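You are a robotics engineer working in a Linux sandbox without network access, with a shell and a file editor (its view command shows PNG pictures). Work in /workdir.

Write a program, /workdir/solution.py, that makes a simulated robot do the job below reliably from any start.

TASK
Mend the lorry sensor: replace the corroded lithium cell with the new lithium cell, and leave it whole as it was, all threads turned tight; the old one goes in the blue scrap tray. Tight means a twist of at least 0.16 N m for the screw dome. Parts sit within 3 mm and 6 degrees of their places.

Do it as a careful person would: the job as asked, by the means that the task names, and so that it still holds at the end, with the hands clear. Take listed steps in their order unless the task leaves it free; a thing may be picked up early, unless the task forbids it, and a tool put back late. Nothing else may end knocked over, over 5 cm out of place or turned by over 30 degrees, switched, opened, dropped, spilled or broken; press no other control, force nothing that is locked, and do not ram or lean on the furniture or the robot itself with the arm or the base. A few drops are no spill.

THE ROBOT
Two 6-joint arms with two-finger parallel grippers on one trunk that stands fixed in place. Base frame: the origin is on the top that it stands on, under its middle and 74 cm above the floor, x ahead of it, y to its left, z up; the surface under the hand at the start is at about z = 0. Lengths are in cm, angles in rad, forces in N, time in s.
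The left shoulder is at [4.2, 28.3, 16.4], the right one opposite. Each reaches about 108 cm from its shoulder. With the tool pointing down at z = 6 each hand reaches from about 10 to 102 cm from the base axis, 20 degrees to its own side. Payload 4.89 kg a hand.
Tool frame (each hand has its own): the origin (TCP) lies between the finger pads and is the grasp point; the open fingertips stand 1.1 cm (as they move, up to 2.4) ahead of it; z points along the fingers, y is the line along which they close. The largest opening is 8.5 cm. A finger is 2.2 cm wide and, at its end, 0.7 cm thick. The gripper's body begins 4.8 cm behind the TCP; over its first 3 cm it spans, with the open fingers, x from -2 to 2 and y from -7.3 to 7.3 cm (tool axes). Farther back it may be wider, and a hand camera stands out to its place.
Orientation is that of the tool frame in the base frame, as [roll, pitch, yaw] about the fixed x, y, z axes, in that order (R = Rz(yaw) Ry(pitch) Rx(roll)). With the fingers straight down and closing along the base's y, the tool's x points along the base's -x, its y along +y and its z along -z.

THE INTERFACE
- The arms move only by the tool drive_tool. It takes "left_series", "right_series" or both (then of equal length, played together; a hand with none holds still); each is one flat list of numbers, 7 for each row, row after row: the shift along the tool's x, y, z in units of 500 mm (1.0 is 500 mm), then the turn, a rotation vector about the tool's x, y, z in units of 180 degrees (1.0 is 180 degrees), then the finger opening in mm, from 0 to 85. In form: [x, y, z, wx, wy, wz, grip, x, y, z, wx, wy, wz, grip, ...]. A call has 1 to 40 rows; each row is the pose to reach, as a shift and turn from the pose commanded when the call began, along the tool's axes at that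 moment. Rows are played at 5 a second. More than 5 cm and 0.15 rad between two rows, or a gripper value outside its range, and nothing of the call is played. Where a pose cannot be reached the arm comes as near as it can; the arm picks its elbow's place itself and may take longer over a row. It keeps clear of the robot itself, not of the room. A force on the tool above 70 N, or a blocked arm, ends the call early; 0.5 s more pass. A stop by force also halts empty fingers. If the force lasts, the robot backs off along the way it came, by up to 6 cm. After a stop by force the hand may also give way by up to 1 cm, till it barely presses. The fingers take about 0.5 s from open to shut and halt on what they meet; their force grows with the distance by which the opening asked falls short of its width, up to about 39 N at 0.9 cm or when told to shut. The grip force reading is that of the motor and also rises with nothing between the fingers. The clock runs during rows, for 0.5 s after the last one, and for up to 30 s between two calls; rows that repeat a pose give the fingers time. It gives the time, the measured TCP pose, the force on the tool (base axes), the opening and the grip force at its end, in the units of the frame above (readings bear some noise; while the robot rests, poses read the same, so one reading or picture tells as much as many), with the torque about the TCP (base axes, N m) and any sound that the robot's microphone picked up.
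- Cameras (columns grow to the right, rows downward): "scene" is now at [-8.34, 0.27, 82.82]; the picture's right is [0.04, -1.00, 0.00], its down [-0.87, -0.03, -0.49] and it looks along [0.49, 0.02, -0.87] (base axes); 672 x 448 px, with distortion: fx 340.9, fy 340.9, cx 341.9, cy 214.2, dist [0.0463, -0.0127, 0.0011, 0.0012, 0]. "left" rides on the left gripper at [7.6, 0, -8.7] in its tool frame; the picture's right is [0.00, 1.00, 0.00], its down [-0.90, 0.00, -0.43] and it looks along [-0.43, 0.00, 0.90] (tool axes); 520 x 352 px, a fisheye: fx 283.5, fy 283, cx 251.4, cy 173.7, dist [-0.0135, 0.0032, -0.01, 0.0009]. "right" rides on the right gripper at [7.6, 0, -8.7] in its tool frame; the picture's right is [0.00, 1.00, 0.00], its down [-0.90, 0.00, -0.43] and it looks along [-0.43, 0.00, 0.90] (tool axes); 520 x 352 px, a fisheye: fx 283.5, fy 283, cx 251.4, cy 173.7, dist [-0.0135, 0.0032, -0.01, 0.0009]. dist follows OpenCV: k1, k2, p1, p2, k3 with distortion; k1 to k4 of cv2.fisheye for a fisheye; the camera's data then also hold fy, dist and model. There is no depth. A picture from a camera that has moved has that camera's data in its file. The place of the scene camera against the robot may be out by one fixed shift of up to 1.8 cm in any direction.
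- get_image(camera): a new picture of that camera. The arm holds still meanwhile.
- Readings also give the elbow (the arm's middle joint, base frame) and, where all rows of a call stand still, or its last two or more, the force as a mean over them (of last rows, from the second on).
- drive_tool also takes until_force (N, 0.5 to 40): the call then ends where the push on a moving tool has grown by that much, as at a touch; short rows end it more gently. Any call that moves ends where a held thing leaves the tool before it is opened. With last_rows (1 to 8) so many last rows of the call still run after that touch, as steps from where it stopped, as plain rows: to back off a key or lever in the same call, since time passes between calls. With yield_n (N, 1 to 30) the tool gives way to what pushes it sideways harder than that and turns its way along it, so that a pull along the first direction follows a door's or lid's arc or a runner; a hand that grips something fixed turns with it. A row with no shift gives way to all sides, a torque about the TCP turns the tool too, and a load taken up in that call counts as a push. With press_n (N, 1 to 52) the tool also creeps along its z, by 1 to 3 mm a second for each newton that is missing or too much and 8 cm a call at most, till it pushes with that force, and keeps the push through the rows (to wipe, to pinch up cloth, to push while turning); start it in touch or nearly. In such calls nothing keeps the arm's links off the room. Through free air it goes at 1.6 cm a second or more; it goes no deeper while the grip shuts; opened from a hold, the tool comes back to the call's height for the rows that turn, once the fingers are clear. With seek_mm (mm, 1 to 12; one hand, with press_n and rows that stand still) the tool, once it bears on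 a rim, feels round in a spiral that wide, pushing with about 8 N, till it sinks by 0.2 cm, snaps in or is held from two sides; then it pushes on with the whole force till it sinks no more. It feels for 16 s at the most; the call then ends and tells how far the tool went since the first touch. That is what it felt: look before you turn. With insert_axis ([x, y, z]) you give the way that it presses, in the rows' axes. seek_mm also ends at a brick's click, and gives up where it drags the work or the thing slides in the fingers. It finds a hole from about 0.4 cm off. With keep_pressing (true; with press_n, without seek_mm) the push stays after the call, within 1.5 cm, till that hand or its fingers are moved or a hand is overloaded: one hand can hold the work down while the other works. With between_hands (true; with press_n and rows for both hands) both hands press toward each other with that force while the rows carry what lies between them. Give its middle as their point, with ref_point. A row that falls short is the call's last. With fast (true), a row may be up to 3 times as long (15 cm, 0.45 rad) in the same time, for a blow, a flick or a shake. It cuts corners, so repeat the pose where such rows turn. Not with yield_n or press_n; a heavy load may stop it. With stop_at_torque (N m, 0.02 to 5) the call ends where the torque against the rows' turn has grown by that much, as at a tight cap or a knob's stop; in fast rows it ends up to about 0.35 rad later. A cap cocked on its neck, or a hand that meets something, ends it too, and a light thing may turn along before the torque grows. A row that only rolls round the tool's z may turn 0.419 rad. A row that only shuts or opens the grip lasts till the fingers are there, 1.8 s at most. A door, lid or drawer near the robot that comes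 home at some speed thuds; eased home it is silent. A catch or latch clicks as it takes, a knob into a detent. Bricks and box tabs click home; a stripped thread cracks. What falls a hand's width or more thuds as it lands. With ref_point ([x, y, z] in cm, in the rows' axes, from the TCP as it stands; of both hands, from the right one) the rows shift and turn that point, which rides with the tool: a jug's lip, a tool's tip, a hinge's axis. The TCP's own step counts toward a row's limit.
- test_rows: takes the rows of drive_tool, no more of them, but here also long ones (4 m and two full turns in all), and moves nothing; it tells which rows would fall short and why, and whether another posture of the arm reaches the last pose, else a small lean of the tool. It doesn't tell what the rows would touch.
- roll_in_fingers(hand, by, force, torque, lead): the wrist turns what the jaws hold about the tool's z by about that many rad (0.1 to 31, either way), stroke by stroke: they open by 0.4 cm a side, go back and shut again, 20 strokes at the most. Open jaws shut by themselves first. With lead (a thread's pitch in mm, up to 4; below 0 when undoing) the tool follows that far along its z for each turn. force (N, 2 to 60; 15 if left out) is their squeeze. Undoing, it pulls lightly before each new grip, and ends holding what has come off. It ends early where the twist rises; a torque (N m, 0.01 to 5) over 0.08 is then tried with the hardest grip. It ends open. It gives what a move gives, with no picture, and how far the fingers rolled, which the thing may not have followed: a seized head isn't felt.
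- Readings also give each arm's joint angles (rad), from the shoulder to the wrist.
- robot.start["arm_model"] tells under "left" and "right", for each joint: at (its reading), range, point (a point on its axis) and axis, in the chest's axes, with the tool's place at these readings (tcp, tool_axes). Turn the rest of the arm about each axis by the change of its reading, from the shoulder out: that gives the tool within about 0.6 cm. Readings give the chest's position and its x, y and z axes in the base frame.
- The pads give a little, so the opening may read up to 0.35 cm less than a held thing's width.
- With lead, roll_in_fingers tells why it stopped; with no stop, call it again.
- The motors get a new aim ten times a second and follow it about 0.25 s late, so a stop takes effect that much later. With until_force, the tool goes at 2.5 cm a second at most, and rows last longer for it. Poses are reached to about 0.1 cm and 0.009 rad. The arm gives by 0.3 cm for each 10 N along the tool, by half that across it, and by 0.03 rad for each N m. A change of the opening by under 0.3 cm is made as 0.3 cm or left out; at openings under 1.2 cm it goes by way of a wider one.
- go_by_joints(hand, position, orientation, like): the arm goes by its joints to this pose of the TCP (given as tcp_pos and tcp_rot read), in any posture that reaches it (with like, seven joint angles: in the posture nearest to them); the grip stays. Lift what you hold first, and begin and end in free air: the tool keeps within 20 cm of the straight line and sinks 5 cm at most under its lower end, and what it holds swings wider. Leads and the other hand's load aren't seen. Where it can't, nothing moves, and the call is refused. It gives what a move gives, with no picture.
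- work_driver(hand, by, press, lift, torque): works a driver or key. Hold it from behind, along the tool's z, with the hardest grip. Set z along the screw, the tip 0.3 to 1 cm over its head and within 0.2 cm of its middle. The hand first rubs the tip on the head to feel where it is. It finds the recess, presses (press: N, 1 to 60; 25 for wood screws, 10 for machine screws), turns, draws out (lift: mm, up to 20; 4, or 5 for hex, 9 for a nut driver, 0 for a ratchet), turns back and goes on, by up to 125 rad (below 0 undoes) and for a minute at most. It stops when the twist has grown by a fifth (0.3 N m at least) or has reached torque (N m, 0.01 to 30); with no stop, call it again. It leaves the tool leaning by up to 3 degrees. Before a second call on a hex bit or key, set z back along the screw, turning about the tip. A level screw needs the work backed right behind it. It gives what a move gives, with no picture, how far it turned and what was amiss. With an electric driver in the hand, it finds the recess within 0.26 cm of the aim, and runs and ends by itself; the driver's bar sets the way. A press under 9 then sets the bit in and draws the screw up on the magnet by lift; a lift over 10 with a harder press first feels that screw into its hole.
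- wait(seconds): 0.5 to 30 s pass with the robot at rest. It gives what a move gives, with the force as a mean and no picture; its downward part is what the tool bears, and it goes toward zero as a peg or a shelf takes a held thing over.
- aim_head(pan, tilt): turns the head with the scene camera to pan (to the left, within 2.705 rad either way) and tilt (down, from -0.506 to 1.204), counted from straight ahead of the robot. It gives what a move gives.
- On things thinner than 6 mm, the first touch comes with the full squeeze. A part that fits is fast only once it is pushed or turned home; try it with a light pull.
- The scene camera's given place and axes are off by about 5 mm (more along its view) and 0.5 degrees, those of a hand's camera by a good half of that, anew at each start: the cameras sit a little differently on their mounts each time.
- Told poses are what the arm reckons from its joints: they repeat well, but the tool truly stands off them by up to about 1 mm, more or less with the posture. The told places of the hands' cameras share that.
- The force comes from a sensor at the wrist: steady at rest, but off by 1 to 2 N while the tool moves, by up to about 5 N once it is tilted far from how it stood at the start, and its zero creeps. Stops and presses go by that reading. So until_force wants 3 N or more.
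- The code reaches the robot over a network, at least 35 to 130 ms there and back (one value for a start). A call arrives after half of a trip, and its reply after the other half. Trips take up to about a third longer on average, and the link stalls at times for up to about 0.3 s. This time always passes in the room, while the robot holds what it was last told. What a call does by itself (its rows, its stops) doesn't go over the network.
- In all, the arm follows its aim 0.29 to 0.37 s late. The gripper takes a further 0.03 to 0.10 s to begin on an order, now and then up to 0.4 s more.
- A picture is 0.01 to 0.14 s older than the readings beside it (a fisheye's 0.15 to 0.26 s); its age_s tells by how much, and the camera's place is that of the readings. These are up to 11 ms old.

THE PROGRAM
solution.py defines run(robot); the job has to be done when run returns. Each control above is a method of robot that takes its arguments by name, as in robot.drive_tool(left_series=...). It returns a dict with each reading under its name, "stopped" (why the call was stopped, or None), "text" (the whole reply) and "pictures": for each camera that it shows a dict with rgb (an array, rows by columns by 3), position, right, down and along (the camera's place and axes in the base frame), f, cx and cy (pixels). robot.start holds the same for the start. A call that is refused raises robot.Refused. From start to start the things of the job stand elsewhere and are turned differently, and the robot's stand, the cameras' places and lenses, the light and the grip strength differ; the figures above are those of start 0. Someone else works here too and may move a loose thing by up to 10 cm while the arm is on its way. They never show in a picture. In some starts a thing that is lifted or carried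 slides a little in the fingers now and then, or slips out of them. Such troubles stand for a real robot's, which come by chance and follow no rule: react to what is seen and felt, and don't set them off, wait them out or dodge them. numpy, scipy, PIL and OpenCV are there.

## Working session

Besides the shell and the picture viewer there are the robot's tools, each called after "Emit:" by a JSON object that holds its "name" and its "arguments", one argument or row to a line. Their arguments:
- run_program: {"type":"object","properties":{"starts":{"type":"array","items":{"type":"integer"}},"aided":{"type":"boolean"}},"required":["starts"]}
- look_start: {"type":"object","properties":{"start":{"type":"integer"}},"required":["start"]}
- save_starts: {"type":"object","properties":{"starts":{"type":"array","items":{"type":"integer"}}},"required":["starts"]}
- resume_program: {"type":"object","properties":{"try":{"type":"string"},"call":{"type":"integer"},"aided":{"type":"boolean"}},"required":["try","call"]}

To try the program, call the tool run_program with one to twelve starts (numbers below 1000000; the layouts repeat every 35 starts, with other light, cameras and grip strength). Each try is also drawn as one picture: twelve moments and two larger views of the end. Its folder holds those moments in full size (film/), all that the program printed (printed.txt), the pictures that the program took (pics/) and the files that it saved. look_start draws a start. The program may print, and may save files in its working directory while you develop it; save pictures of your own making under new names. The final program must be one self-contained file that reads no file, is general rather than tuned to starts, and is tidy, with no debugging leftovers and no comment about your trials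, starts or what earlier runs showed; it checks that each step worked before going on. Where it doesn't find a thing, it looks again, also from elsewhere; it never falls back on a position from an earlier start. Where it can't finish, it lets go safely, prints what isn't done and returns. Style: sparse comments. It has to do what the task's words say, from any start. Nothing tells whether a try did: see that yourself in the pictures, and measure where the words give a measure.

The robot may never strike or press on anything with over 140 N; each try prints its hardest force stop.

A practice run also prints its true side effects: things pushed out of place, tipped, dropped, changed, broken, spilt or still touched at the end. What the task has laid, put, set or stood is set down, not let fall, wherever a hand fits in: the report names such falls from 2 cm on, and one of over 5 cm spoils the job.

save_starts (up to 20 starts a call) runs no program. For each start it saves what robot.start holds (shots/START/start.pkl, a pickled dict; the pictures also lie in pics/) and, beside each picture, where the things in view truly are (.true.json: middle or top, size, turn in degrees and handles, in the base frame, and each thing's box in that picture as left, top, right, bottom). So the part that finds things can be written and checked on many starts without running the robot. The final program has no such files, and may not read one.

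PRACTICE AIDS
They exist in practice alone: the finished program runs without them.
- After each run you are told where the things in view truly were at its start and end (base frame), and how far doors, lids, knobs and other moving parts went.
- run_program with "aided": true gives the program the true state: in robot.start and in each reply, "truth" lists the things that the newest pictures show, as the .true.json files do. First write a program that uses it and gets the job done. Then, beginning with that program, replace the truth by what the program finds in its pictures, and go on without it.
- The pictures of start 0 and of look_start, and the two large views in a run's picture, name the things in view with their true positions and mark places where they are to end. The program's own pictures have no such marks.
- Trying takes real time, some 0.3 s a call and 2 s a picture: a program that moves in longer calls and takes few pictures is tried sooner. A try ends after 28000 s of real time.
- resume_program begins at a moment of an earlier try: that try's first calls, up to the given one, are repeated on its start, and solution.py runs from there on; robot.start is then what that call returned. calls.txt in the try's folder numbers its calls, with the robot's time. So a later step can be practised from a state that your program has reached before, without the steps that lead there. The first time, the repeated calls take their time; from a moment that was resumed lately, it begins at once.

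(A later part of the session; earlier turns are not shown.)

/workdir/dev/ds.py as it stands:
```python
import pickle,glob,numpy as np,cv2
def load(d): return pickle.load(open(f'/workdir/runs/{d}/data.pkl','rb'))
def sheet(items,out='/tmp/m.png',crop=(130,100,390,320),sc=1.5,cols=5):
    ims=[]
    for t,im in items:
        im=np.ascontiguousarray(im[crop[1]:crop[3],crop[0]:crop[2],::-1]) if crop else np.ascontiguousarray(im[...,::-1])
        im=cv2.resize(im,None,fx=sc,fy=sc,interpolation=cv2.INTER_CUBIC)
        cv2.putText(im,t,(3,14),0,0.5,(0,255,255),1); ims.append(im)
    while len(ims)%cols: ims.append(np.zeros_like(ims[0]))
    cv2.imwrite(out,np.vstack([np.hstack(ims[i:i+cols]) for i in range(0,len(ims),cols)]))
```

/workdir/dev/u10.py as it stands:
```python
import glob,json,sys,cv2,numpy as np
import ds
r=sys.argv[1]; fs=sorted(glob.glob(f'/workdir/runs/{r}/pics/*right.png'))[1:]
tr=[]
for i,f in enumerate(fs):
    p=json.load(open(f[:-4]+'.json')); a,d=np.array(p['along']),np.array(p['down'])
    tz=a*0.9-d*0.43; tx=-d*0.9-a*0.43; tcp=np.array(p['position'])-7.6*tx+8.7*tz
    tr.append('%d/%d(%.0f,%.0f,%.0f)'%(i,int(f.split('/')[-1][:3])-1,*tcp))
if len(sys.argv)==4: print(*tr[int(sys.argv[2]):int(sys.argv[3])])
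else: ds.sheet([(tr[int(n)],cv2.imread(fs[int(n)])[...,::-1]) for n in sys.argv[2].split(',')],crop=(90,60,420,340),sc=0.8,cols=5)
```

Emit:
{"name": "run_program", "arguments": {
  "starts": [385,386,387,388,389,390,391,392,393,394,395,396]
}}

```text
start 385: the program ran to its end; ended at 453 s after 285 calls; force stops 0; side effects: none; picture: runs/049_start385/film.png
truly, at the start (base frame, cm): lorry sensor body middle [26.9, -1.4, 3.2], turned -105.0 degrees; new lithium cell middle [37.9, -7.0, 2.3], turned -90.0 degrees; screw dome middle [26.9, -1.4, 4.4], turned -105.0 degrees; blue scrap tray top [29.8, -18.0, 1.5], turned -90.0 degrees; lorry sensor leaflet middle [59.9, 4.7, 13.3], turned -90.0 degrees; green parts board middle [31.9, 8.0, 1.0], turned -90.0 degrees; scrap tray middle [29.8, -18.0, 2.3], turned -90.0 degrees
truly, at the end (base frame, cm): lorry sensor body middle [27.0, -1.4, 3.2], turned -102.0 degrees; new lithium cell middle [27.0, -1.3, 3.5], turned -103.0 degrees; screw dome middle [27.0, -1.4, 4.4], turned -103.0 degrees; corroded lithium cell middle [29.8, -18.0, 1.9], turned -104.0 degrees; blue scrap tray top [29.8, -17.9, 1.5], turned -90.0 degrees; scrap tray middle [29.8, -17.9, 2.3], turned -90.0 degrees; green parts board middle [31.9, 8.0, 1.0], turned -90.0 degrees; lorry sensor leaflet middle [59.9, 4.7, 13.3], turned -90.0 degrees
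The sensor is mended, its dome tightened to 0.44 N m; the corroded cell is in the tray.

start 386: the program ran to its end; ended at 470 s after 293 calls; force stops 0; side effects: none; picture: runs/049_start386/film.png
truly, at the start (base frame, cm): lorry sensor body middle [38.8, 8.1, 3.2], turned -129.0 degrees; new lithium cell middle [36.9, -4.1, 2.3], turned -89.0 degrees; screw dome middle [38.8, 8.1, 4.4], turned -129.0 degrees; blue scrap tray top [29.1, -15.2, 1.5], turned -89.0 degrees; lorry sensor leaflet middle [59.8, 9.0, 13.3], turned -90.0 degrees; green parts board middle [30.7, 10.8, 1.0], turned -89.0 degrees; scrap tray middle [29.1, -15.2, 2.3], turned -89.0 degrees
truly, at the end (base frame, cm): lorry sensor body middle [38.9, 8.1, 3.2], turned -128.0 degrees; new lithium cell middle [38.9, 8.1, 3.5], turned -156.0 degrees; screw dome middle [38.9, 8.1, 4.4], turned -128.0 degrees; corroded lithium cell middle [29.1, -15.4, 1.9], turned -128.0 degrees; blue scrap tray top [29.1, -15.2, 1.5], turned -89.0 degrees; scrap tray middle [29.1, -15.2, 2.3], turned -89.0 degrees; green parts board middle [30.7, 10.8, 1.0], turned -89.0 degrees; lorry sensor leaflet middle [59.8, 9.0, 13.3], turned -90.0 degrees
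The sensor is mended, its dome tightened to 0.43 N m; the corroded cell is in the tray.

start 387: the program ran to its end; ended at 483 s after 313 calls; force stops 0; side effects: none; picture: runs/049_start387/film.png
truly, at the start (base frame, cm): lorry sensor body middle [37.2, 7.7, 3.2], turned -47.0 degrees; new lithium cell middle [39.0, -6.0, 2.3], turned -90.0 degrees; screw dome middle [37.2, 7.7, 4.4], turned -47.0 degrees; blue scrap tray top [29.3, -5.7, 1.5], turned -99.0 degrees; lorry sensor leaflet middle [59.8, 9.0, 13.3], turned -90.0 degrees; scrap tray middle [29.3, -5.7, 2.3], turned -99.0 degrees; green parts board middle [33.0, 9.0, 1.0], turned -90.0 degrees
truly, at the end (base frame, cm): lorry sensor body middle [37.3, 7.9, 3.2], turned -45.0 degrees; new lithium cell middle [37.3, 7.9, 3.5], turned -45.0 degrees; screw dome middle [37.3, 7.9, 4.4], turned -45.0 degrees; corroded lithium cell middle [29.4, -5.8, 1.9], turned -47.0 degrees; blue scrap tray top [29.3, -5.7, 1.5], turned -99.0 degrees; scrap tray middle [29.3, -5.7, 2.3], turned -99.0 degrees; green parts board middle [33.0, 9.0, 1.0], turned -90.0 degrees; lorry sensor leaflet middle [59.8, 9.0, 13.3], turned -90.0 degrees
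The sensor is mended, its dome tightened to 0.47 N m; the corroded cell is in the tray.

start 388: the program ran to its end; ended at 450 s after 280 calls; force stops 0; side effects: none; picture: runs/049_start388/film.png
truly, at the start (base frame, cm): lorry sensor body middle [30.5, 3.1, 3.2], turned -105.0 degrees; new lithium cell middle [39.0, -16.0, 2.3], turned -90.0 degrees; screw dome middle [30.5, 3.1, 4.4], turned -105.0 degrees; blue scrap tray top [31.0, -27.0, 1.5], turned -90.0 degrees; lorry sensor leaflet middle [59.8, -1.0, 13.3], turned -90.0 degrees; scrap tray middle [31.0, -27.0, 2.3], turned -90.0 degrees; green parts board middle [33.0, -1.0, 1.0], turned -90.0 degrees
truly, at the end (base frame, cm): lorry sensor body middle [30.6, 3.0, 3.2], turned -102.0 degrees; new lithium cell middle [30.7, 2.9, 3.5], turned -102.0 degrees; screw dome middle [30.6, 3.0, 4.4], turned -103.0 degrees; corroded lithium cell middle [31.0, -27.1, 1.9], turned -105.0 degrees; blue scrap tray top [31.0, -27.0, 1.5], turned -90.0 degrees; scrap tray middle [31.0, -27.0, 2.3], turned -90.0 degrees; green parts board middle [33.0, -1.0, 1.0], turned -90.0 degrees; lorry sensor leaflet middle [59.8, -1.0, 13.3], turned -90.0 degrees
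The sensor is mended, its dome tightened to 0.50 N m; the corroded cell is in the tray.

start 389: the program ran to its end; ended at 466 s after 281 calls; force stops 0; side effects: none; picture: runs/049_start389/film.png
truly, at the start (base frame, cm): lorry sensor body middle [37.7, 13.2, 3.2], turned -103.0 degrees; new lithium cell middle [39.0, -6.0, 2.3], turned -90.0 degrees; screw dome middle [37.7, 13.2, 4.4], turned -103.0 degrees; blue scrap tray top [29.2, -1.2, 1.5], turned 151.0 degrees; lorry sensor leaflet middle [60.0, 8.5, 13.3], turned -90.0 degrees; scrap tray middle [29.2, -1.2, 2.3], turned 151.0 degrees; green parts board middle [33.0, 9.0, 1.0], turned -90.0 degrees
truly, at the end (base frame, cm): lorry sensor body middle [37.9, 13.3, 3.2], turned -100.0 degrees; new lithium cell middle [37.9, 13.3, 3.5], turned -99.0 degrees; screw dome middle [37.9, 13.3, 4.4], turned -101.0 degrees; corroded lithium cell middle [29.2, -1.5, 1.9], turned -102.0 degrees; blue scrap tray top [29.2, -1.2, 1.5], turned 151.0 degrees; scrap tray middle [29.2, -1.2, 2.3], turned 151.0 degrees; green parts board middle [33.0, 9.0, 1.0], turned -90.0 degrees; lorry sensor leaflet middle [60.0, 8.5, 13.3], turned -90.0 degrees
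The sensor is mended, its dome tightened to 0.59 N m; the corroded cell is in the tray.

start 390: the program ran to its end; ended at 456 s after 287 calls; force stops 0; side effects: none; picture: runs/049_start390/film.png
truly, at the start (base frame, cm): lorry sensor body middle [36.7, 6.8, 3.2], turned -134.0 degrees; new lithium cell middle [39.0, -11.0, 2.3], turned -90.0 degrees; screw dome middle [36.7, 6.8, 4.4], turned -134.0 degrees; blue scrap tray top [31.0, -22.0, 1.5], turned -90.0 degrees; lorry sensor leaflet middle [59.8, 4.0, 13.3], turned -90.0 degrees; scrap tray middle [31.0, -22.0, 2.3], turned -90.0 degrees
truly, at the end (base frame, cm): lorry sensor body middle [36.7, 6.9, 3.2], turned -132.0 degrees; new lithium cell middle [36.6, 6.9, 3.5], turned -131.0 degrees; screw dome middle [36.7, 6.9, 4.4], turned -131.0 degrees; corroded lithium cell middle [31.1, -22.1, 1.9], turned -133.0 degrees; blue scrap tray top [31.0, -22.0, 1.5], turned -90.0 degrees; scrap tray middle [31.0, -22.0, 2.3], turned -90.0 degrees; green parts board middle [33.0, 4.0, 1.0], turned -90.0 degrees; lorry sensor leaflet middle [59.8, 4.0, 13.3], turned -90.0 degrees
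The sensor is mended, its dome tightened to 0.43 N m; the corroded cell is in the tray.

start 391: the program ran to its end; ended at 487 s after 304 calls; force stops 0; side effects: none; picture: runs/049_start391/film.png
truly, at the start (base frame, cm): lorry sensor body middle [25.6, 9.0, 3.2], turned -71.0 degrees; new lithium cell middle [37.7, -6.9, 2.3], turned -89.0 degrees; screw dome middle [25.6, 9.0, 4.4], turned -71.0 degrees; blue scrap tray top [29.9, -18.1, 1.5], turned -89.0 degrees; lorry sensor leaflet middle [59.8, 9.0, 13.3], turned -90.0 degrees; scrap tray middle [29.9, -18.1, 2.3], turned -89.0 degrees; green parts board middle [31.5, 8.0, 1.0], turned -89.0 degrees
truly, at the end (base frame, cm): lorry sensor body middle [25.8, 9.2, 3.2], turned -69.0 degrees; new lithium cell middle [25.8, 9.3, 3.5], turned -68.0 degrees; screw dome middle [25.8, 9.2, 4.4], turned -70.0 degrees; corroded lithium cell middle [30.1, -18.1, 1.9], turned -70.0 degrees; blue scrap tray top [30.0, -18.1, 1.5], turned -89.0 degrees; scrap tray middle [30.0, -18.1, 2.3], turned -89.0 degrees; green parts board middle [31.5, 8.0, 1.0], turned -89.0 degrees; lorry sensor leaflet middle [59.8, 9.0, 13.3], turned -90.0 degrees
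The sensor is mended, its dome tightened to 0.49 N m; the corroded cell is in the tray.

start 392: the program ran to its end; ended at 455 s after 281 calls; force stops 0; side effects: none; picture: runs/049_start392/film.png
truly, at the start (base frame, cm): lorry sensor body middle [26.4, 1.7, 3.2], turned -91.0 degrees; new lithium cell middle [37.0, -3.6, 2.3], turned -89.0 degrees; screw dome middle [26.4, 1.7, 4.4], turned -91.0 degrees; blue scrap tray top [29.2, -14.8, 1.5], turned -89.0 degrees; lorry sensor leaflet middle [59.5, 16.0, 13.3], turned -89.0 degrees; green parts board middle [30.8, 11.3, 1.0], turned -89.0 degrees; scrap tray middle [29.2, -14.8, 2.3], turned -89.0 degrees
truly, at the end (base frame, cm): lorry sensor body middle [26.7, 1.8, 3.2], turned -89.0 degrees; new lithium cell middle [26.7, 1.8, 3.5], turned -88.0 degrees; screw dome middle [26.7, 1.8, 4.4], turned -88.0 degrees; corroded lithium cell middle [29.2, -14.8, 1.9], turned -91.0 degrees; blue scrap tray top [29.2, -14.7, 1.5], turned -89.0 degrees; scrap tray middle [29.2, -14.7, 2.3], turned -89.0 degrees; green parts board middle [30.8, 11.3, 1.0], turned -89.0 degrees; lorry sensor leaflet middle [59.5, 16.0, 13.3], turned -89.0 degrees
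The sensor is mended, its dome tightened to 0.74 N m; the corroded cell is in the tray.

start 393: the program ran to its end; ended at 469 s after 288 calls; force stops 0; side effects: none; picture: runs/049_start393/film.png
truly, at the start (base frame, cm): lorry sensor body middle [40.1, 11.3, 3.2], turned -90.0 degrees; new lithium cell middle [37.0, -4.1, 2.3], turned -90.0 degrees; screw dome middle [40.1, 11.3, 4.4], turned -90.0 degrees; blue scrap tray top [29.1, -15.1, 1.5], turned -90.0 degrees; lorry sensor leaflet middle [59.8, 9.0, 13.3], turned -90.0 degrees; scrap tray middle [29.1, -15.1, 2.3], turned -90.0 degrees; green parts board middle [30.9, 10.9, 1.0], turned -90.0 degrees
truly, at the end (base frame, cm): lorry sensor body middle [40.2, 11.5, 3.2], turned -88.0 degrees; new lithium cell middle [40.2, 11.4, 3.5], turned -87.0 degrees; screw dome middle [40.2, 11.5, 4.4], turned -88.0 degrees; corroded lithium cell middle [29.0, -15.2, 1.9], turned -90.0 degrees; blue scrap tray top [29.1, -15.1, 1.5], turned -90.0 degrees; scrap tray middle [29.1, -15.1, 2.3], turned -90.0 degrees; green parts board middle [30.9, 10.9, 1.0], turned -90.0 degrees; lorry sensor leaflet middle [59.8, 9.0, 13.3], turned -90.0 degrees
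The sensor is mended, its dome tightened to 0.48 N m; the corroded cell is in the tray.

start 394: the program ran to its end; ended at 431 s after 284 calls; force stops 0; side effects: none; picture: runs/049_start394/film.png
truly, at the start (base frame, cm): lorry sensor body middle [40.2, 8.1, 3.2], turned -74.0 degrees; new lithium cell middle [37.2, -3.8, 2.3], turned -90.0 degrees; screw dome middle [40.2, 8.1, 4.4], turned -74.0 degrees; blue scrap tray top [29.3, -14.8, 1.5], turned -90.0 degrees; lorry sensor leaflet middle [59.3, 9.3, 13.3], turned -90.0 degrees; scrap tray middle [29.3, -14.8, 2.3], turned -90.0 degrees
truly, at the end (base frame, cm): lorry sensor body middle [40.4, 8.2, 3.2], turned -71.0 degrees; new lithium cell middle [40.5, 8.2, 3.5], turned -71.0 degrees; screw dome middle [40.4, 8.2, 4.4], turned -72.0 degrees; corroded lithium cell middle [29.4, -14.9, 1.9], turned -74.0 degrees; blue scrap tray top [29.3, -14.8, 1.5], turned -90.0 degrees; scrap tray middle [29.3, -14.8, 2.3], turned -90.0 degrees; green parts board middle [31.2, 11.2, 1.0], turned -90.0 degrees; lorry sensor leaflet middle [59.3, 9.3, 13.3], turned -90.0 degrees
The sensor is mended, its dome tightened to 0.48 N m; the corroded cell is in the tray.

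start 395: the program ran to its end; ended at 507 s after 295 calls; force stops 0; side effects: none; picture: runs/049_start395/film.png
truly, at the start (base frame, cm): lorry sensor body middle [42.3, 5.4, 3.2], turned -114.0 degrees; new lithium cell middle [39.0, -6.0, 2.3], turned -90.0 degrees; screw dome middle [42.3, 5.4, 4.4], turned -114.0 degrees; blue scrap tray top [29.4, -0.5, 1.5], turned 150.0 degrees; lorry sensor leaflet middle [59.8, 9.0, 13.3], turned -90.0 degrees; green parts board middle [33.0, 9.0, 1.0], turned -90.0 degrees; scrap tray middle [29.4, -0.5, 2.3], turned 150.0 degrees
truly, at the end (base frame, cm): lorry sensor body middle [42.5, 5.5, 3.2], turned -114.0 degrees; new lithium cell middle [42.5, 5.4, 3.5], turned -114.0 degrees; screw dome middle [42.5, 5.5, 4.4], turned -113.0 degrees; corroded lithium cell middle [29.2, -0.6, 1.9], turned -113.0 degrees; blue scrap tray top [29.4, -0.5, 1.5], turned 150.0 degrees; scrap tray middle [29.4, -0.5, 2.3], turned 150.0 degrees; green parts board middle [33.0, 9.0, 1.0], turned -90.0 degrees; lorry sensor leaflet middle [59.8, 9.0, 13.3], turned -90.0 degrees
The sensor is mended, its dome tightened to 0.37 N m; the corroded cell is in the tray.

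start 396: the program ran to its end; ended at 487 s after 291 calls; force stops 0; side effects: none; picture: runs/049_start396/film.png
truly, at the start (base frame, cm): lorry sensor body middle [25.2, 2.2, 3.2], turned -49.0 degrees; new lithium cell middle [37.5, -3.1, 2.3], turned -91.0 degrees; screw dome middle [25.2, 2.2, 4.4], turned -49.0 degrees; blue scrap tray top [29.2, -13.9, 1.5], turned -91.0 degrees; lorry sensor leaflet middle [59.8, 9.0, 13.3], turned -90.0 degrees; green parts board middle [31.8, 12.1, 1.0], turned -91.0 degrees; scrap tray middle [29.2, -13.9, 2.3], turned -91.0 degrees
truly, at the end (base frame, cm): lorry sensor body middle [25.2, 2.6, 3.2], turned -47.0 degrees; new lithium cell middle [25.3, 2.5, 3.5], turned -49.0 degrees; screw dome middle [25.2, 2.6, 4.4], turned -47.0 degrees; corroded lithium cell middle [29.3, -13.9, 1.9], turned -48.0 degrees; blue scrap tray top [29.2, -13.8, 1.5], turned -91.0 degrees; scrap tray middle [29.2, -13.8, 2.3], turned -91.0 degrees; green parts board middle [31.8, 12.1, 1.0], turned -91.0 degrees; lorry sensor leaflet middle [59.8, 9.0, 13.3], turned -90.0 degrees
The sensor is mended, its dome tightened to 0.47 N m; the corroded cell is in the tray.
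```

```bash
cd /workdir/dev && cat > u11.py <<'E'
import glob,json,sys,cv2,numpy as np
import ds
items=[]
for r in sorted(glob.glob(f'/workdir/runs/{sys.argv[1]}*')):
    fs=sorted(glob.glob(r+'/pics/*right.png'))[1:]; T=[]
    for f in fs:
        p=json.load(open(f[:-4]+'.json')); a,d=np.array(p['along']),np.array(p['down'])
        T.append(np.array(p['position'])-7.6*(-d*0.9-a*0.43)+8.7*(a*0.9-d*0.43))
    T=np.array(T); n=[int(f.split('/')[-1][:3]) for f in fs]; at=np.hypot(*(T[:,:2]-T[10,:2]).T)<1.2
    pairs=[i for i in range(34,len(fs)-2) if np.abs(T[i]-T[i+1]).max()<0.05 and at[i]]
    good=[i for i in pairs if at[i+2] and T[i,2]<10]
    print(r[-3:],len(fs),'over seat',pairs,'set aside',[i for i in pairs if not at[i+2]])
    for i in good[:3]: items.append((f'{r[-3:]} #{i+2}',cv2.imread(fs[i+2])[...,::-1]))
ds.sheet(items,crop=(182,130,322,290),sc=1.05,cols=9)
E
python3 u11.py 049
```

```text
385 66 over seat [38, 44, 50, 56, 59] set aside []
386 69 over seat [41, 47, 53, 59] set aside []
387 75 over seat [41, 47, 53, 59, 65] set aside [53]
388 66 over seat [38, 44, 50, 56] set aside []
389 66 over seat [38, 44, 50, 56, 58] set aside []
390 70 over seat [39, 45, 54, 60, 62] set aside []
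391 71 over seat [38, 44, 55, 61] set aside []
392 66 over seat [38, 44, 50, 56, 58] set aside []
393 69 over seat [40, 46, 52, 59] set aside []
394 68 over seat [40, 46, 52, 58, 60] set aside []
395 67 over seat [39, 45, 51, 57, 59, 60] set aside []
396 67 over seat [38, 45, 51, 57] set aside []
```

View /tmp/m.png

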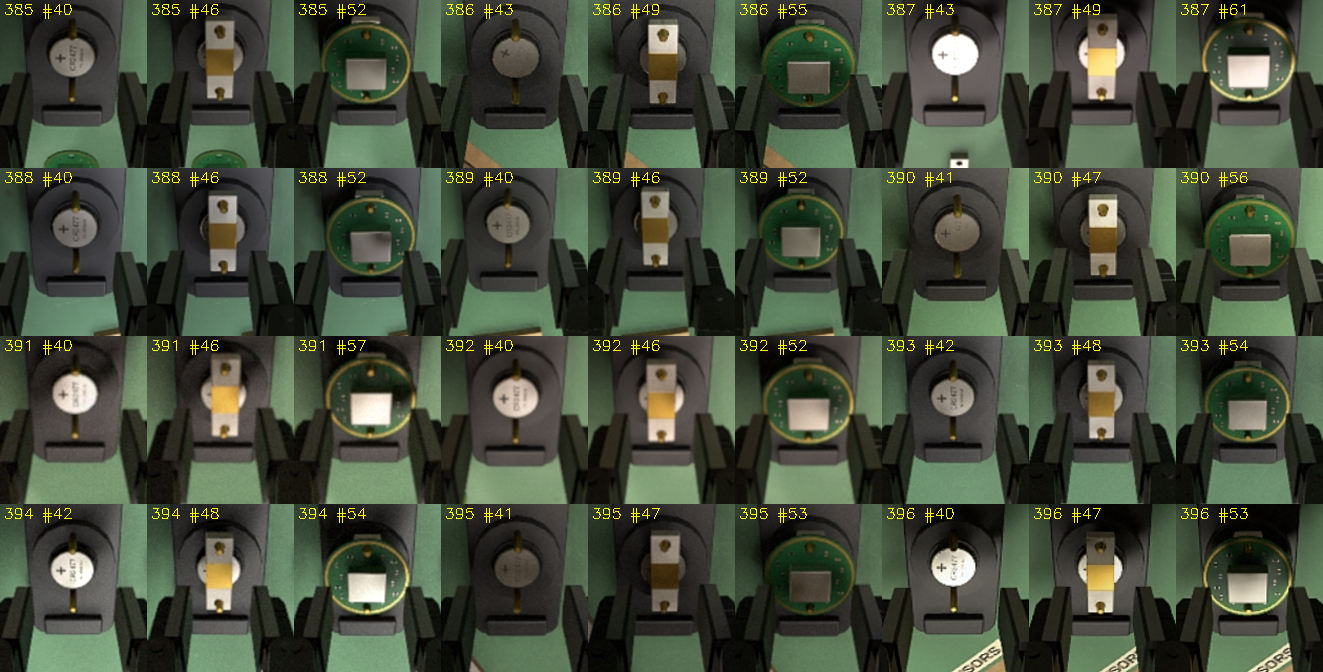

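```bash
cd /workdir/dev && for a in "386 31 42" "387 31 42" "387 51 60" "390 47 56" "391 46 57" "393 31 41" "394 31 41"; do set -- $a; echo -n "$1: "; python3 u10.py 049_start$1 $2 $3; done; python3 - <<'E'
import glob,cv2,ds
it=[]
for r,ns in (('387',(52,54,58,60)),('390',(48,49,50,51)),('391',(47,49,51,52))):
    fs=sorted(glob.glob(f'/workdir/runs/049_start{r}/pics/*right.png'))[1:]
    it+=[(f'{r} #{n}',cv2.imread(fs[n])[...,::-1]) for n in ns]
ds.sheet(it,crop=(90,60,420,340),sc=0.65,cols=6)
E
```

```text
386: 31/154(28,-16,9) 32/156(29,-16,9) 33/164(29,-16,9) 34/166(29,-10,9) 35/169(29,-16,9) 36/171(37,-5,9) 37/173(37,-4,9) 38/175(37,-4,9) 39/177(32,-7,9) 40/184(37,-4,5) 41/188(39,8,8)
387: 31/155(37,8,6) 32/158(29,-6,9) 33/160(29,-6,9) 34/168(30,-6,9) 35/170(36,-6,9) 36/172(30,-6,9) 37/175(39,-6,9) 38/177(39,-6,9) 39/179(33,-6,9) 40/185(39,-6,5) 41/190(37,8,8)
387: 51/234(23,1,9) 52/241(27,5,4) 53/245(37,8,9) 54/246(37,8,9) 55/249(29,16,9) 56/257(28,16,9) 57/259(24,12,9) 58/265(29,16,4) 59/270(37,8,9)
390: 47/217(37,7,9) 48/219(28,11,9) 49/222(33,7,9) 50/224(28,11,9) 51/226(33,17,9) 52/228(38,13,9) 53/234(34,17,4) 54/239(37,7,9) 55/240(37,7,9)
391: 46/218(26,9,9) 47/220(30,-3,10) 48/222(36,-1,10) 49/233(35,10,9) 50/235(38,4,10) 51/237(30,-2,10) 52/239(23,-4,10) 53/241(29,-1,10) 54/248(23,-4,4) 55/252(26,9,9) 56/253(26,9,9)
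393: 31/155(29,-15,9) 32/157(29,-15,9) 33/165(29,-15,9) 34/167(29,-9,9) 35/169(29,-15,9) 36/172(37,-4,9) 37/174(37,-4,9) 38/176(31,-4,9) 39/182(37,-4,5) 40/187(40,11,8)
394: 31/155(30,-14,8) 32/157(29,-15,8) 33/165(30,-15,9) 34/167(30,-9,9) 35/170(30,-15,9) 36/172(38,-4,9) 37/174(37,-4,9) 38/176(31,-4,9) 39/183(37,-4,5) 40/187(40,8,8)
```

View /tmp/m.png

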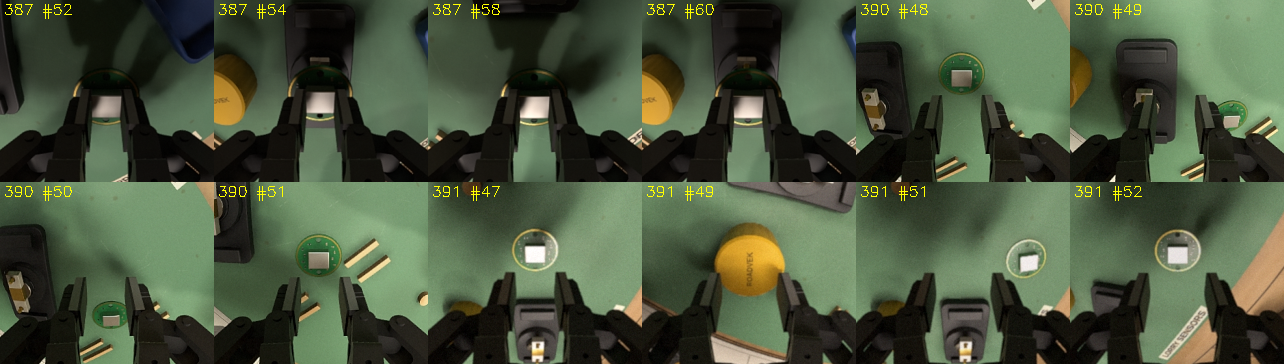

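Emit:
{"name": "run_program", "arguments": {
  "starts": [397,398,399,400,401,402,403,404,405,406,407,408]
}}

```text
start 397: the program ran to its end; ended at 459 s after 283 calls; force stops 0; side effects: none; picture: runs/050_start397/film.png
truly, at the start (base frame, cm): lorry sensor body middle [40.4, 8.3, 3.2], turned -95.0 degrees; new lithium cell middle [37.7, -5.0, 2.3], turned -90.0 degrees; screw dome middle [40.4, 8.3, 4.4], turned -95.0 degrees; blue scrap tray top [29.8, -16.1, 1.5], turned -90.0 degrees; lorry sensor leaflet middle [59.8, 9.0, 13.3], turned -90.0 degrees; scrap tray middle [29.8, -16.1, 2.3], turned -90.0 degrees; green parts board middle [31.6, 9.9, 1.0], turned -90.0 degrees
truly, at the end (base frame, cm): lorry sensor body middle [40.5, 8.5, 3.2], turned -92.0 degrees; new lithium cell middle [40.5, 8.5, 3.5], turned -91.0 degrees; screw dome middle [40.5, 8.5, 4.4], turned -91.0 degrees; corroded lithium cell middle [29.9, -15.9, 1.9], turned -94.0 degrees; blue scrap tray top [29.8, -16.1, 1.5], turned -90.0 degrees; scrap tray middle [29.8, -16.1, 2.3], turned -90.0 degrees; green parts board middle [31.6, 9.9, 1.0], turned -90.0 degrees; lorry sensor leaflet middle [59.8, 9.0, 13.3], turned -90.0 degrees
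The sensor is mended, its dome tightened to 0.44 N m; the corroded cell is in the tray.

start 398: the program ran to its end; ended at 486 s after 304 calls; force stops 0; side effects: none; picture: runs/050_start398/film.png
truly, at the start (base frame, cm): lorry sensor body middle [26.6, 10.4, 3.2], turned -96.0 degrees; new lithium cell middle [39.0, -6.0, 2.3], turned -90.0 degrees; screw dome middle [26.6, 10.4, 4.4], turned -96.0 degrees; blue scrap tray top [29.1, -4.9, 1.5], turned -118.0 degrees; lorry sensor leaflet middle [59.8, 9.0, 13.3], turned -90.0 degrees; scrap tray middle [29.1, -4.9, 2.3], turned -118.0 degrees; green parts board middle [33.0, 9.0, 1.0], turned -90.0 degrees
truly, at the end (base frame, cm): lorry sensor body middle [26.8, 10.6, 3.2], turned -93.0 degrees; new lithium cell middle [26.8, 10.6, 3.5], turned -94.0 degrees; screw dome middle [26.8, 10.6, 4.4], turned -94.0 degrees; corroded lithium cell middle [29.2, -4.8, 1.9], turned -95.0 degrees; blue scrap tray top [29.1, -4.9, 1.5], turned -118.0 degrees; scrap tray middle [29.1, -4.9, 2.3], turned -118.0 degrees; green parts board middle [33.0, 9.0, 1.0], turned -90.0 degrees; lorry sensor leaflet middle [59.8, 9.0, 13.3], turned -90.0 degrees
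The sensor is mended, its dome tightened to 0.43 N m; the corroded cell is in the tray.

start 399: the program ran to its end; ended at 425 s after 274 calls; force stops 0; side effects: none; picture: runs/050_start399/film.png
truly, at the start (base frame, cm): lorry sensor body middle [35.0, 3.2, 3.2], turned -139.0 degrees; new lithium cell middle [37.6, -10.8, 2.3], turned -90.0 degrees; screw dome middle [35.0, 3.2, 4.4], turned -139.0 degrees; blue scrap tray top [29.7, -21.9, 1.5], turned -90.0 degrees; lorry sensor leaflet middle [59.6, 11.2, 13.3], turned -90.0 degrees; scrap tray middle [29.7, -21.9, 2.3], turned -90.0 degrees
truly, at the end (base frame, cm): lorry sensor body middle [34.9, 3.3, 3.2], turned -136.0 degrees; new lithium cell middle [34.9, 3.3, 3.5], turned -136.0 degrees; screw dome middle [34.9, 3.3, 4.4], turned -135.0 degrees; corroded lithium cell middle [29.7, -22.0, 1.9], turned -138.0 degrees; blue scrap tray top [29.7, -21.9, 1.5], turned -90.0 degrees; scrap tray middle [29.7, -21.9, 2.3], turned -90.0 degrees; green parts board middle [31.6, 4.2, 1.0], turned -90.0 degrees
The sensor is mended, its dome tightened to 0.45 N m; the corroded cell is in the tray.

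start 400: the program ran to its end; ended at 441 s after 280 calls; force stops 0; side effects: none; picture: runs/050_start400/film.png
truly, at the start (base frame, cm): lorry sensor body middle [37.2, -1.5, 3.2], turned -84.0 degrees; new lithium cell middle [39.0, -11.0, 2.3], turned -90.0 degrees; screw dome middle [37.2, -1.5, 4.4], turned -84.0 degrees; blue scrap tray top [31.0, -22.0, 1.5], turned -90.0 degrees; lorry sensor leaflet middle [59.8, 4.0, 13.3], turned -90.0 degrees; scrap tray middle [31.0, -22.0, 2.3], turned -90.0 degrees; green parts board middle [33.0, 4.0, 1.0], turned -90.0 degrees
truly, at the end (base frame, cm): lorry sensor body middle [37.5, -1.4, 3.2], turned -81.0 degrees; new lithium cell middle [37.5, -1.4, 3.5], turned -82.0 degrees; screw dome middle [37.5, -1.4, 4.4], turned -83.0 degrees; corroded lithium cell middle [31.0, -22.1, 1.9], turned -84.0 degrees; blue scrap tray top [31.0, -22.0, 1.5], turned -90.0 degrees; scrap tray middle [31.0, -22.0, 2.3], turned -90.0 degrees; green parts board middle [33.0, 4.0, 1.0], turned -90.0 degrees; lorry sensor leaflet middle [59.8, 4.0, 13.3], turned -90.0 degrees
The sensor is mended, its dome tightened to 0.46 N m; the corroded cell is in the tray.

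start 401: the program ran to its end; ended at 440 s after 282 calls; force stops 0; side effects: none; picture: runs/050_start401/film.png
truly, at the start (base frame, cm): lorry sensor body middle [24.3, 5.8, 3.2], turned -56.0 degrees; new lithium cell middle [38.1, -8.8, 2.3], turned -89.0 degrees; screw dome middle [24.3, 5.8, 4.4], turned -56.0 degrees; blue scrap tray top [30.3, -19.9, 1.5], turned -89.0 degrees; lorry sensor leaflet middle [59.8, 9.0, 13.3], turned -90.0 degrees; green parts board middle [31.9, 6.1, 1.0], turned -89.0 degrees; scrap tray middle [30.3, -19.9, 2.3], turned -89.0 degrees
truly, at the end (base frame, cm): lorry sensor body middle [24.3, 6.1, 3.2], turned -55.0 degrees; new lithium cell middle [24.2, 6.0, 3.5], turned -53.0 degrees; screw dome middle [24.3, 6.1, 4.4], turned -53.0 degrees; corroded lithium cell middle [30.3, -20.0, 1.9], turned -55.0 degrees; blue scrap tray top [30.3, -19.9, 1.5], turned -89.0 degrees; scrap tray middle [30.3, -19.9, 2.3], turned -89.0 degrees; green parts board middle [31.9, 6.1, 1.0], turned -89.0 degrees; lorry sensor leaflet middle [59.8, 9.0, 13.3], turned -90.0 degrees
The sensor is mended, its dome tightened to 0.49 N m; the corroded cell is in the tray.

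start 402: the program ran to its end; ended at 445 s after 284 calls; force stops 0; side effects: none; picture: runs/050_start402/film.png
truly, at the start (base frame, cm): lorry sensor body middle [26.7, 2.4, 3.2], turned -70.0 degrees; new lithium cell middle [37.9, -5.3, 2.3], turned -89.0 degrees; screw dome middle [26.7, 2.4, 4.4], turned -70.0 degrees; blue scrap tray top [30.0, -16.3, 1.5], turned -89.0 degrees; lorry sensor leaflet middle [59.8, 9.0, 13.3], turned -90.0 degrees; green parts board middle [31.7, 9.7, 1.0], turned -89.0 degrees; scrap tray middle [30.0, -16.3, 2.3], turned -89.0 degrees
truly, at the end (base frame, cm): lorry sensor body middle [26.7, 2.8, 3.2], turned -67.0 degrees; new lithium cell middle [26.8, 2.8, 3.5], turned -67.0 degrees; screw dome middle [26.7, 2.8, 4.4], turned -67.0 degrees; corroded lithium cell middle [30.0, -16.4, 1.9], turned -70.0 degrees; blue scrap tray top [30.0, -16.3, 1.5], turned -89.0 degrees; scrap tray middle [30.0, -16.3, 2.3], turned -89.0 degrees; green parts board middle [31.7, 9.7, 1.0], turned -89.0 degrees; lorry sensor leaflet middle [59.8, 9.0, 13.3], turned -90.0 degrees
The sensor is mended, its dome tightened to 0.51 N m; the corroded cell is in the tray.

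start 403: the program ran to its end; ended at 442 s after 275 calls; force stops 0; side effects: none; picture: runs/050_start403/film.png
truly, at the start (base frame, cm): lorry sensor body middle [32.7, 11.4, 3.2], turned -130.0 degrees; new lithium cell middle [37.1, -8.8, 2.3], turned -89.0 degrees; screw dome middle [32.7, 11.4, 4.4], turned -130.0 degrees; blue scrap tray top [29.4, -20.0, 1.5], turned -89.0 degrees; lorry sensor leaflet middle [59.6, 10.3, 13.3], turned -90.0 degrees; scrap tray middle [29.4, -20.0, 2.3], turned -89.0 degrees
truly, at the end (base frame, cm): lorry sensor body middle [32.6, 11.6, 3.2], turned -127.0 degrees; new lithium cell middle [32.6, 11.6, 3.5], turned -125.0 degrees; screw dome middle [32.6, 11.6, 4.4], turned -127.0 degrees; corroded lithium cell middle [29.2, -20.1, 1.9], turned -129.0 degrees; blue scrap tray top [29.4, -20.0, 1.5], turned -89.0 degrees; scrap tray middle [29.4, -20.0, 2.3], turned -89.0 degrees; green parts board middle [30.8, 6.1, 1.0], turned -89.0 degrees; lorry sensor leaflet middle [59.6, 10.3, 13.3], turned -90.0 degrees
The sensor is mended, its dome tightened to 0.54 N m; the corroded cell is in the tray.

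start 404: the program ran to its end; ended at 477 s after 304 calls; force stops 0; side effects: none; picture: runs/050_start404/film.png
truly, at the start (base frame, cm): lorry sensor body middle [25.3, -4.1, 3.2], turned -112.0 degrees; new lithium cell middle [37.2, -11.0, 2.3], turned -90.0 degrees; screw dome middle [25.3, -4.1, 4.4], turned -112.0 degrees; blue scrap tray top [29.3, -22.0, 1.5], turned -90.0 degrees; lorry sensor leaflet middle [59.9, 11.2, 13.3], turned -91.0 degrees; green parts board middle [31.2, 4.0, 1.0], turned -90.0 degrees; scrap tray middle [29.3, -22.0, 2.3], turned -90.0 degrees
truly, at the end (base frame, cm): lorry sensor body middle [25.4, -4.1, 3.2], turned -111.0 degrees; new lithium cell middle [25.5, -4.0, 3.5], turned -111.0 degrees; screw dome middle [25.4, -4.1, 4.4], turned -112.0 degrees; corroded lithium cell middle [29.4, -22.0, 1.9], turned -112.0 degrees; blue scrap tray top [29.3, -22.0, 1.5], turned -90.0 degrees; scrap tray middle [29.3, -22.0, 2.3], turned -90.0 degrees; green parts board middle [31.2, 4.0, 1.0], turned -90.0 degrees
The sensor is mended, its dome tightened to 0.48 N m; the corroded cell is in the tray.

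start 405: the program ran to its end; ended at 439 s after 284 calls; force stops 0; side effects: none; picture: runs/050_start405/film.png
truly, at the start (base frame, cm): lorry sensor body middle [26.8, 0.6, 3.2], turned -119.0 degrees; new lithium cell middle [37.9, -8.2, 2.3], turned -90.0 degrees; screw dome middle [26.8, 0.6, 4.4], turned -119.0 degrees; blue scrap tray top [30.0, -19.2, 1.5], turned -90.0 degrees; lorry sensor leaflet middle [59.8, 4.0, 13.3], turned -90.0 degrees; green parts board middle [31.8, 6.8, 1.0], turned -90.0 degrees
truly, at the end (base frame, cm): lorry sensor body middle [26.9, 0.6, 3.2], turned -116.0 degrees; new lithium cell middle [26.9, 0.7, 3.5], turned -116.0 degrees; screw dome middle [26.9, 0.6, 4.4], turned -116.0 degrees; corroded lithium cell middle [29.9, -19.2, 1.9], turned -119.0 degrees; blue scrap tray top [30.0, -19.2, 1.5], turned -90.0 degrees; scrap tray middle [30.0, -19.2, 2.3], turned -90.0 degrees; green parts board middle [31.8, 6.8, 1.0], turned -90.0 degrees; lorry sensor leaflet middle [59.8, 4.0, 13.3], turned -90.0 degrees
The sensor is mended, its dome tightened to 0.52 N m; the corroded cell is in the tray.

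start 406: the program ran to its end; ended at 448 s after 281 calls; force stops 0; side effects: none; picture: runs/050_start406/film.png
truly, at the start (base frame, cm): lorry sensor body middle [37.6, 9.2, 3.2], turned -62.0 degrees; new lithium cell middle [38.5, -9.4, 2.3], turned -89.0 degrees; screw dome middle [37.6, 9.2, 4.4], turned -62.0 degrees; blue scrap tray top [30.6, -20.5, 1.5], turned -89.0 degrees; lorry sensor leaflet middle [59.8, 4.0, 13.3], turned -90.0 degrees; scrap tray middle [30.6, -20.5, 2.3], turned -89.0 degrees; green parts board middle [32.3, 5.5, 1.0], turned -89.0 degrees
truly, at the end (base frame, cm): lorry sensor body middle [37.7, 9.3, 3.2], turned -59.0 degrees; new lithium cell middle [37.8, 9.3, 3.5], turned -59.0 degrees; screw dome middle [37.7, 9.3, 4.4], turned -59.0 degrees; corroded lithium cell middle [30.6, -20.7, 1.9], turned -62.0 degrees; blue scrap tray top [30.6, -20.5, 1.5], turned -89.0 degrees; scrap tray middle [30.6, -20.5, 2.3], turned -89.0 degrees; green parts board middle [32.3, 5.5, 1.0], turned -89.0 degrees; lorry sensor leaflet middle [59.8, 4.0, 13.3], turned -90.0 degrees
The sensor is mended, its dome tightened to 0.47 N m; the corroded cell is in the tray.

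start 407: the program ran to its end; ended at 490 s after 297 calls; force stops 0; side effects: none; picture: runs/050_start407/film.png
truly, at the start (base frame, cm): lorry sensor body middle [21.8, 8.2, 3.2], turned -81.0 degrees; new lithium cell middle [37.9, -6.7, 2.3], turned -89.0 degrees; screw dome middle [21.8, 8.2, 4.4], turned -81.0 degrees; blue scrap tray top [30.1, -17.8, 1.5], turned -89.0 degrees; lorry sensor leaflet middle [59.8, 9.0, 13.3], turned -90.0 degrees; scrap tray middle [30.1, -17.8, 2.3], turned -89.0 degrees; green parts board middle [31.6, 8.2, 1.0], turned -89.0 degrees
truly, at the end (base frame, cm): lorry sensor body middle [21.6, 8.5, 3.2], turned -77.0 degrees; new lithium cell middle [21.5, 8.6, 3.5], turned -74.0 degrees; screw dome middle [21.6, 8.5, 4.4], turned -77.0 degrees; corroded lithium cell middle [30.0, -17.8, 1.9], turned -80.0 degrees; blue scrap tray top [30.1, -17.8, 1.5], turned -89.0 degrees; scrap tray middle [30.1, -17.8, 2.3], turned -89.0 degrees; green parts board middle [31.6, 8.3, 1.0], turned -89.0 degrees; lorry sensor leaflet middle [59.8, 9.0, 13.3], turned -90.0 degrees
The sensor is mended, its dome tightened to 0.45 N m; the corroded cell is in the tray.

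start 408: the program ran to its end; ended at 473 s after 286 calls; force stops 0; side effects: none; picture: runs/050_start408/film.png
truly, at the start (base frame, cm): lorry sensor body middle [34.0, 8.3, 3.2], turned -81.0 degrees; new lithium cell middle [38.3, -2.6, 2.3], turned -91.0 degrees; screw dome middle [34.0, 8.3, 4.4], turned -81.0 degrees; blue scrap tray top [30.2, -13.5, 1.5], turned -91.0 degrees; lorry sensor leaflet middle [59.8, 14.0, 13.3], turned -90.0 degrees; scrap tray middle [30.2, -13.5, 2.3], turned -91.0 degrees; green parts board middle [32.5, 12.5, 1.0], turned -91.0 degrees
truly, at the end (base frame, cm): lorry sensor body middle [34.2, 8.4, 3.2], turned -79.0 degrees; new lithium cell middle [34.2, 8.4, 3.5], turned -79.0 degrees; screw dome middle [34.2, 8.4, 4.4], turned -80.0 degrees; corroded lithium cell middle [30.2, -13.5, 1.9], turned -81.0 degrees; blue scrap tray top [30.2, -13.5, 1.5], turned -91.0 degrees; scrap tray middle [30.2, -13.5, 2.3], turned -91.0 degrees; green parts board middle [32.5, 12.5, 1.0], turned -91.0 degrees; lorry sensor leaflet middle [59.8, 14.0, 13.3], turned -90.0 degrees
The sensor is mended, its dome tightened to 0.44 N m; the corroded cell is in the tray.
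```

```bash
cd /workdir/dev && cat u11.py | head -60; python3 u11.py 050; ls /workdir; wc -l /workdir/solution.py
```

```text
import glob,json,sys,cv2,numpy as np
import ds
items=[]
for r in sorted(glob.glob(f'/workdir/runs/{sys.argv[1]}*')):
    fs=sorted(glob.glob(r+'/pics/*right.png'))[1:]; T=[]
    for f in fs:
        p=json.load(open(f[:-4]+'.json')); a,d=np.array(p['along']),np.array(p['down'])
        T.append(np.array(p['position'])-7.6*(-d*0.9-a*0.43)+8.7*(a*0.9-d*0.43))
    T=np.array(T); n=[int(f.split('/')[-1][:3]) for f in fs]; at=np.hypot(*(T[:,:2]-T[10,:2]).T)<1.2
    pairs=[i for i in range(34,len(fs)-2) if np.abs(T[i]-T[i+1]).max()<0.05 and at[i]]
    good=[i for i in pairs if at[i+2] and T[i,2]<10]
    print(r[-3:],len(fs),'over seat',pairs,'set aside',[i for i in pairs if not at[i+2]])
    for i in good[:3]: items.append((f'{r[-3:]} #{i+2}',cv2.imread(fs[i+2])[...,::-1]))
ds.sheet(items,crop=(182,130,322,290),sc=1.05,cols=9)
397 68 over seat [40, 46, 52, 58, 60] set aside []
398 73 over seat [40, 46, 57, 63] set aside []
399 67 over seat [39, 45, 51, 57] set aside []
400 67 over seat [39, 45, 51, 57, 59] set aside []
401 66 over seat [38, 44, 50, 56] set aside []
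402 69 over seat [40, 46, 52, 59, 61] set aside []
403 66 over seat [38, 44, 50, 56, 58, 59] set aside []
404 74 over seat [40, 46, 52, 58, 64, 66] set aside [46]
405 66 over seat [38, 44, 50, 56] set aside []
406 67 over seat [39, 45, 51, 57, 59] set aside []
407 71 over seat [38, 49, 55, 61] set aside []
408 67 over seat [39, 45, 51, 57, 59, 61] set aside []
__pycache__
dev
pics
runs
shots
solution.py
start0
1040 /workdir/solution.py
```

View /tmp/m.png

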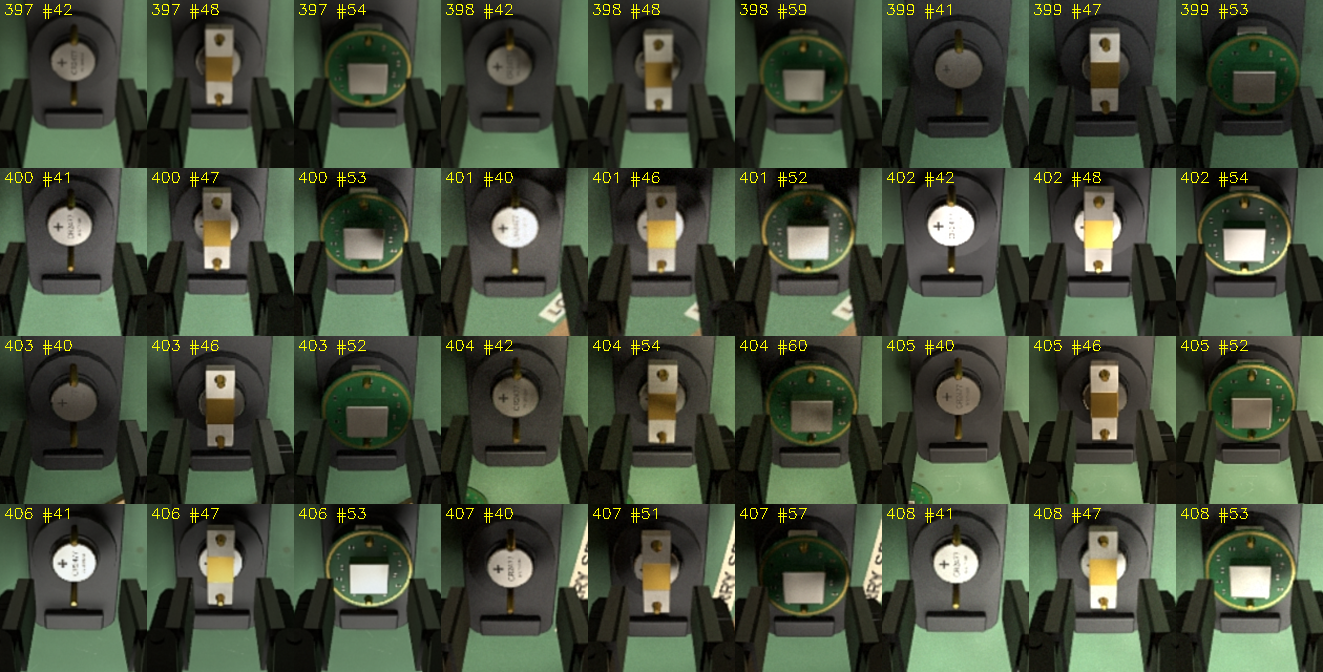

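```bash
cd /workdir/runs; ls | tail -30; for r in 050*; do echo "== $r"; cat $r/printed.txt | tail -8; wc -l $r/calls.txt; done; cat /workdir/dev/u10.py
```

```text
048_start379
048_start380
048_start381
048_start382
048_start383
048_start384
049_start385
049_start386
049_start387
049_start388
049_start389
049_start390
049_start391
049_start392
049_start393
049_start394
049_start395
049_start396
050_start397
050_start398
050_start399
050_start400
050_start401
050_start402
050_start403
050_start404
050_start405
050_start406
050_start407
050_start408
== 050_start397
The sensor is mended, its dome tightened to 0.44 N m; the corroded cell is in the tray.
283 050_start397/calls.txt
== 050_start398
The sensor is mended, its dome tightened to 0.43 N m; the corroded cell is in the tray.
304 050_start398/calls.txt
== 050_start399
The sensor is mended, its dome tightened to 0.45 N m; the corroded cell is in the tray.
274 050_start399/calls.txt
== 050_start400
The sensor is mended, its dome tightened to 0.46 N m; the corroded cell is in the tray.
280 050_start400/calls.txt
== 050_start401
The sensor is mended, its dome tightened to 0.49 N m; the corroded cell is in the tray.
282 050_start401/calls.txt
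== 050_start402
The sensor is mended, its dome tightened to 0.51 N m; the corroded cell is in the tray.
284 050_start402/calls.txt
== 050_start403
The sensor is mended, its dome tightened to 0.54 N m; the corroded cell is in the tray.
275 050_start403/calls.txt
== 050_start404
The sensor is mended, its dome tightened to 0.48 N m; the corroded cell is in the tray.
304 050_start404/calls.txt
== 050_start405
The sensor is mended, its dome tightened to 0.52 N m; the corroded cell is in the tray.
284 050_start405/calls.txt
== 050_start406
The sensor is mended, its dome tightened to 0.47 N m; the corroded cell is in the tray.
281 050_start406/calls.txt
== 050_start407
The sensor is mended, its dome tightened to 0.45 N m; the corroded cell is in the tray.
297 050_start407/calls.txt
== 050_start408
The sensor is mended, its dome tightened to 0.44 N m; the corroded cell is in the tray.
286 050_start408/calls.txt
import glob,json,sys,cv2,numpy as np
import ds
r=sys.argv[1]; fs=sorted(glob.glob(f'/workdir/runs/{r}/pics/*right.png'))[1:]
tr=[]
for i,f in enumerate(fs):
    p=json.load(open(f[:-4]+'.json')); a,d=np.array(p['along']),np.array(p['down'])
    tz=a*0.9-d*0.43; tx=-d*0.9-a*0.43; tcp=np.array(p['position'])-7.6*tx+8.7*tz
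    tr.append('%d/%d(%.0f,%.0f,%.0f)'%(i,int(f.split('/')[-1][:3])-1,*tcp))
if len(sys.argv)==4: print(*tr[int(sys.argv[2]):int(sys.argv[3])])
else: ds.sheet([(tr[int(n)],cv2.imread(fs[int(n)])[...,::-1]) for n in sys.argv[2].split(',')],crop=(90,60,420,340),sc=0.8,cols=5)
```

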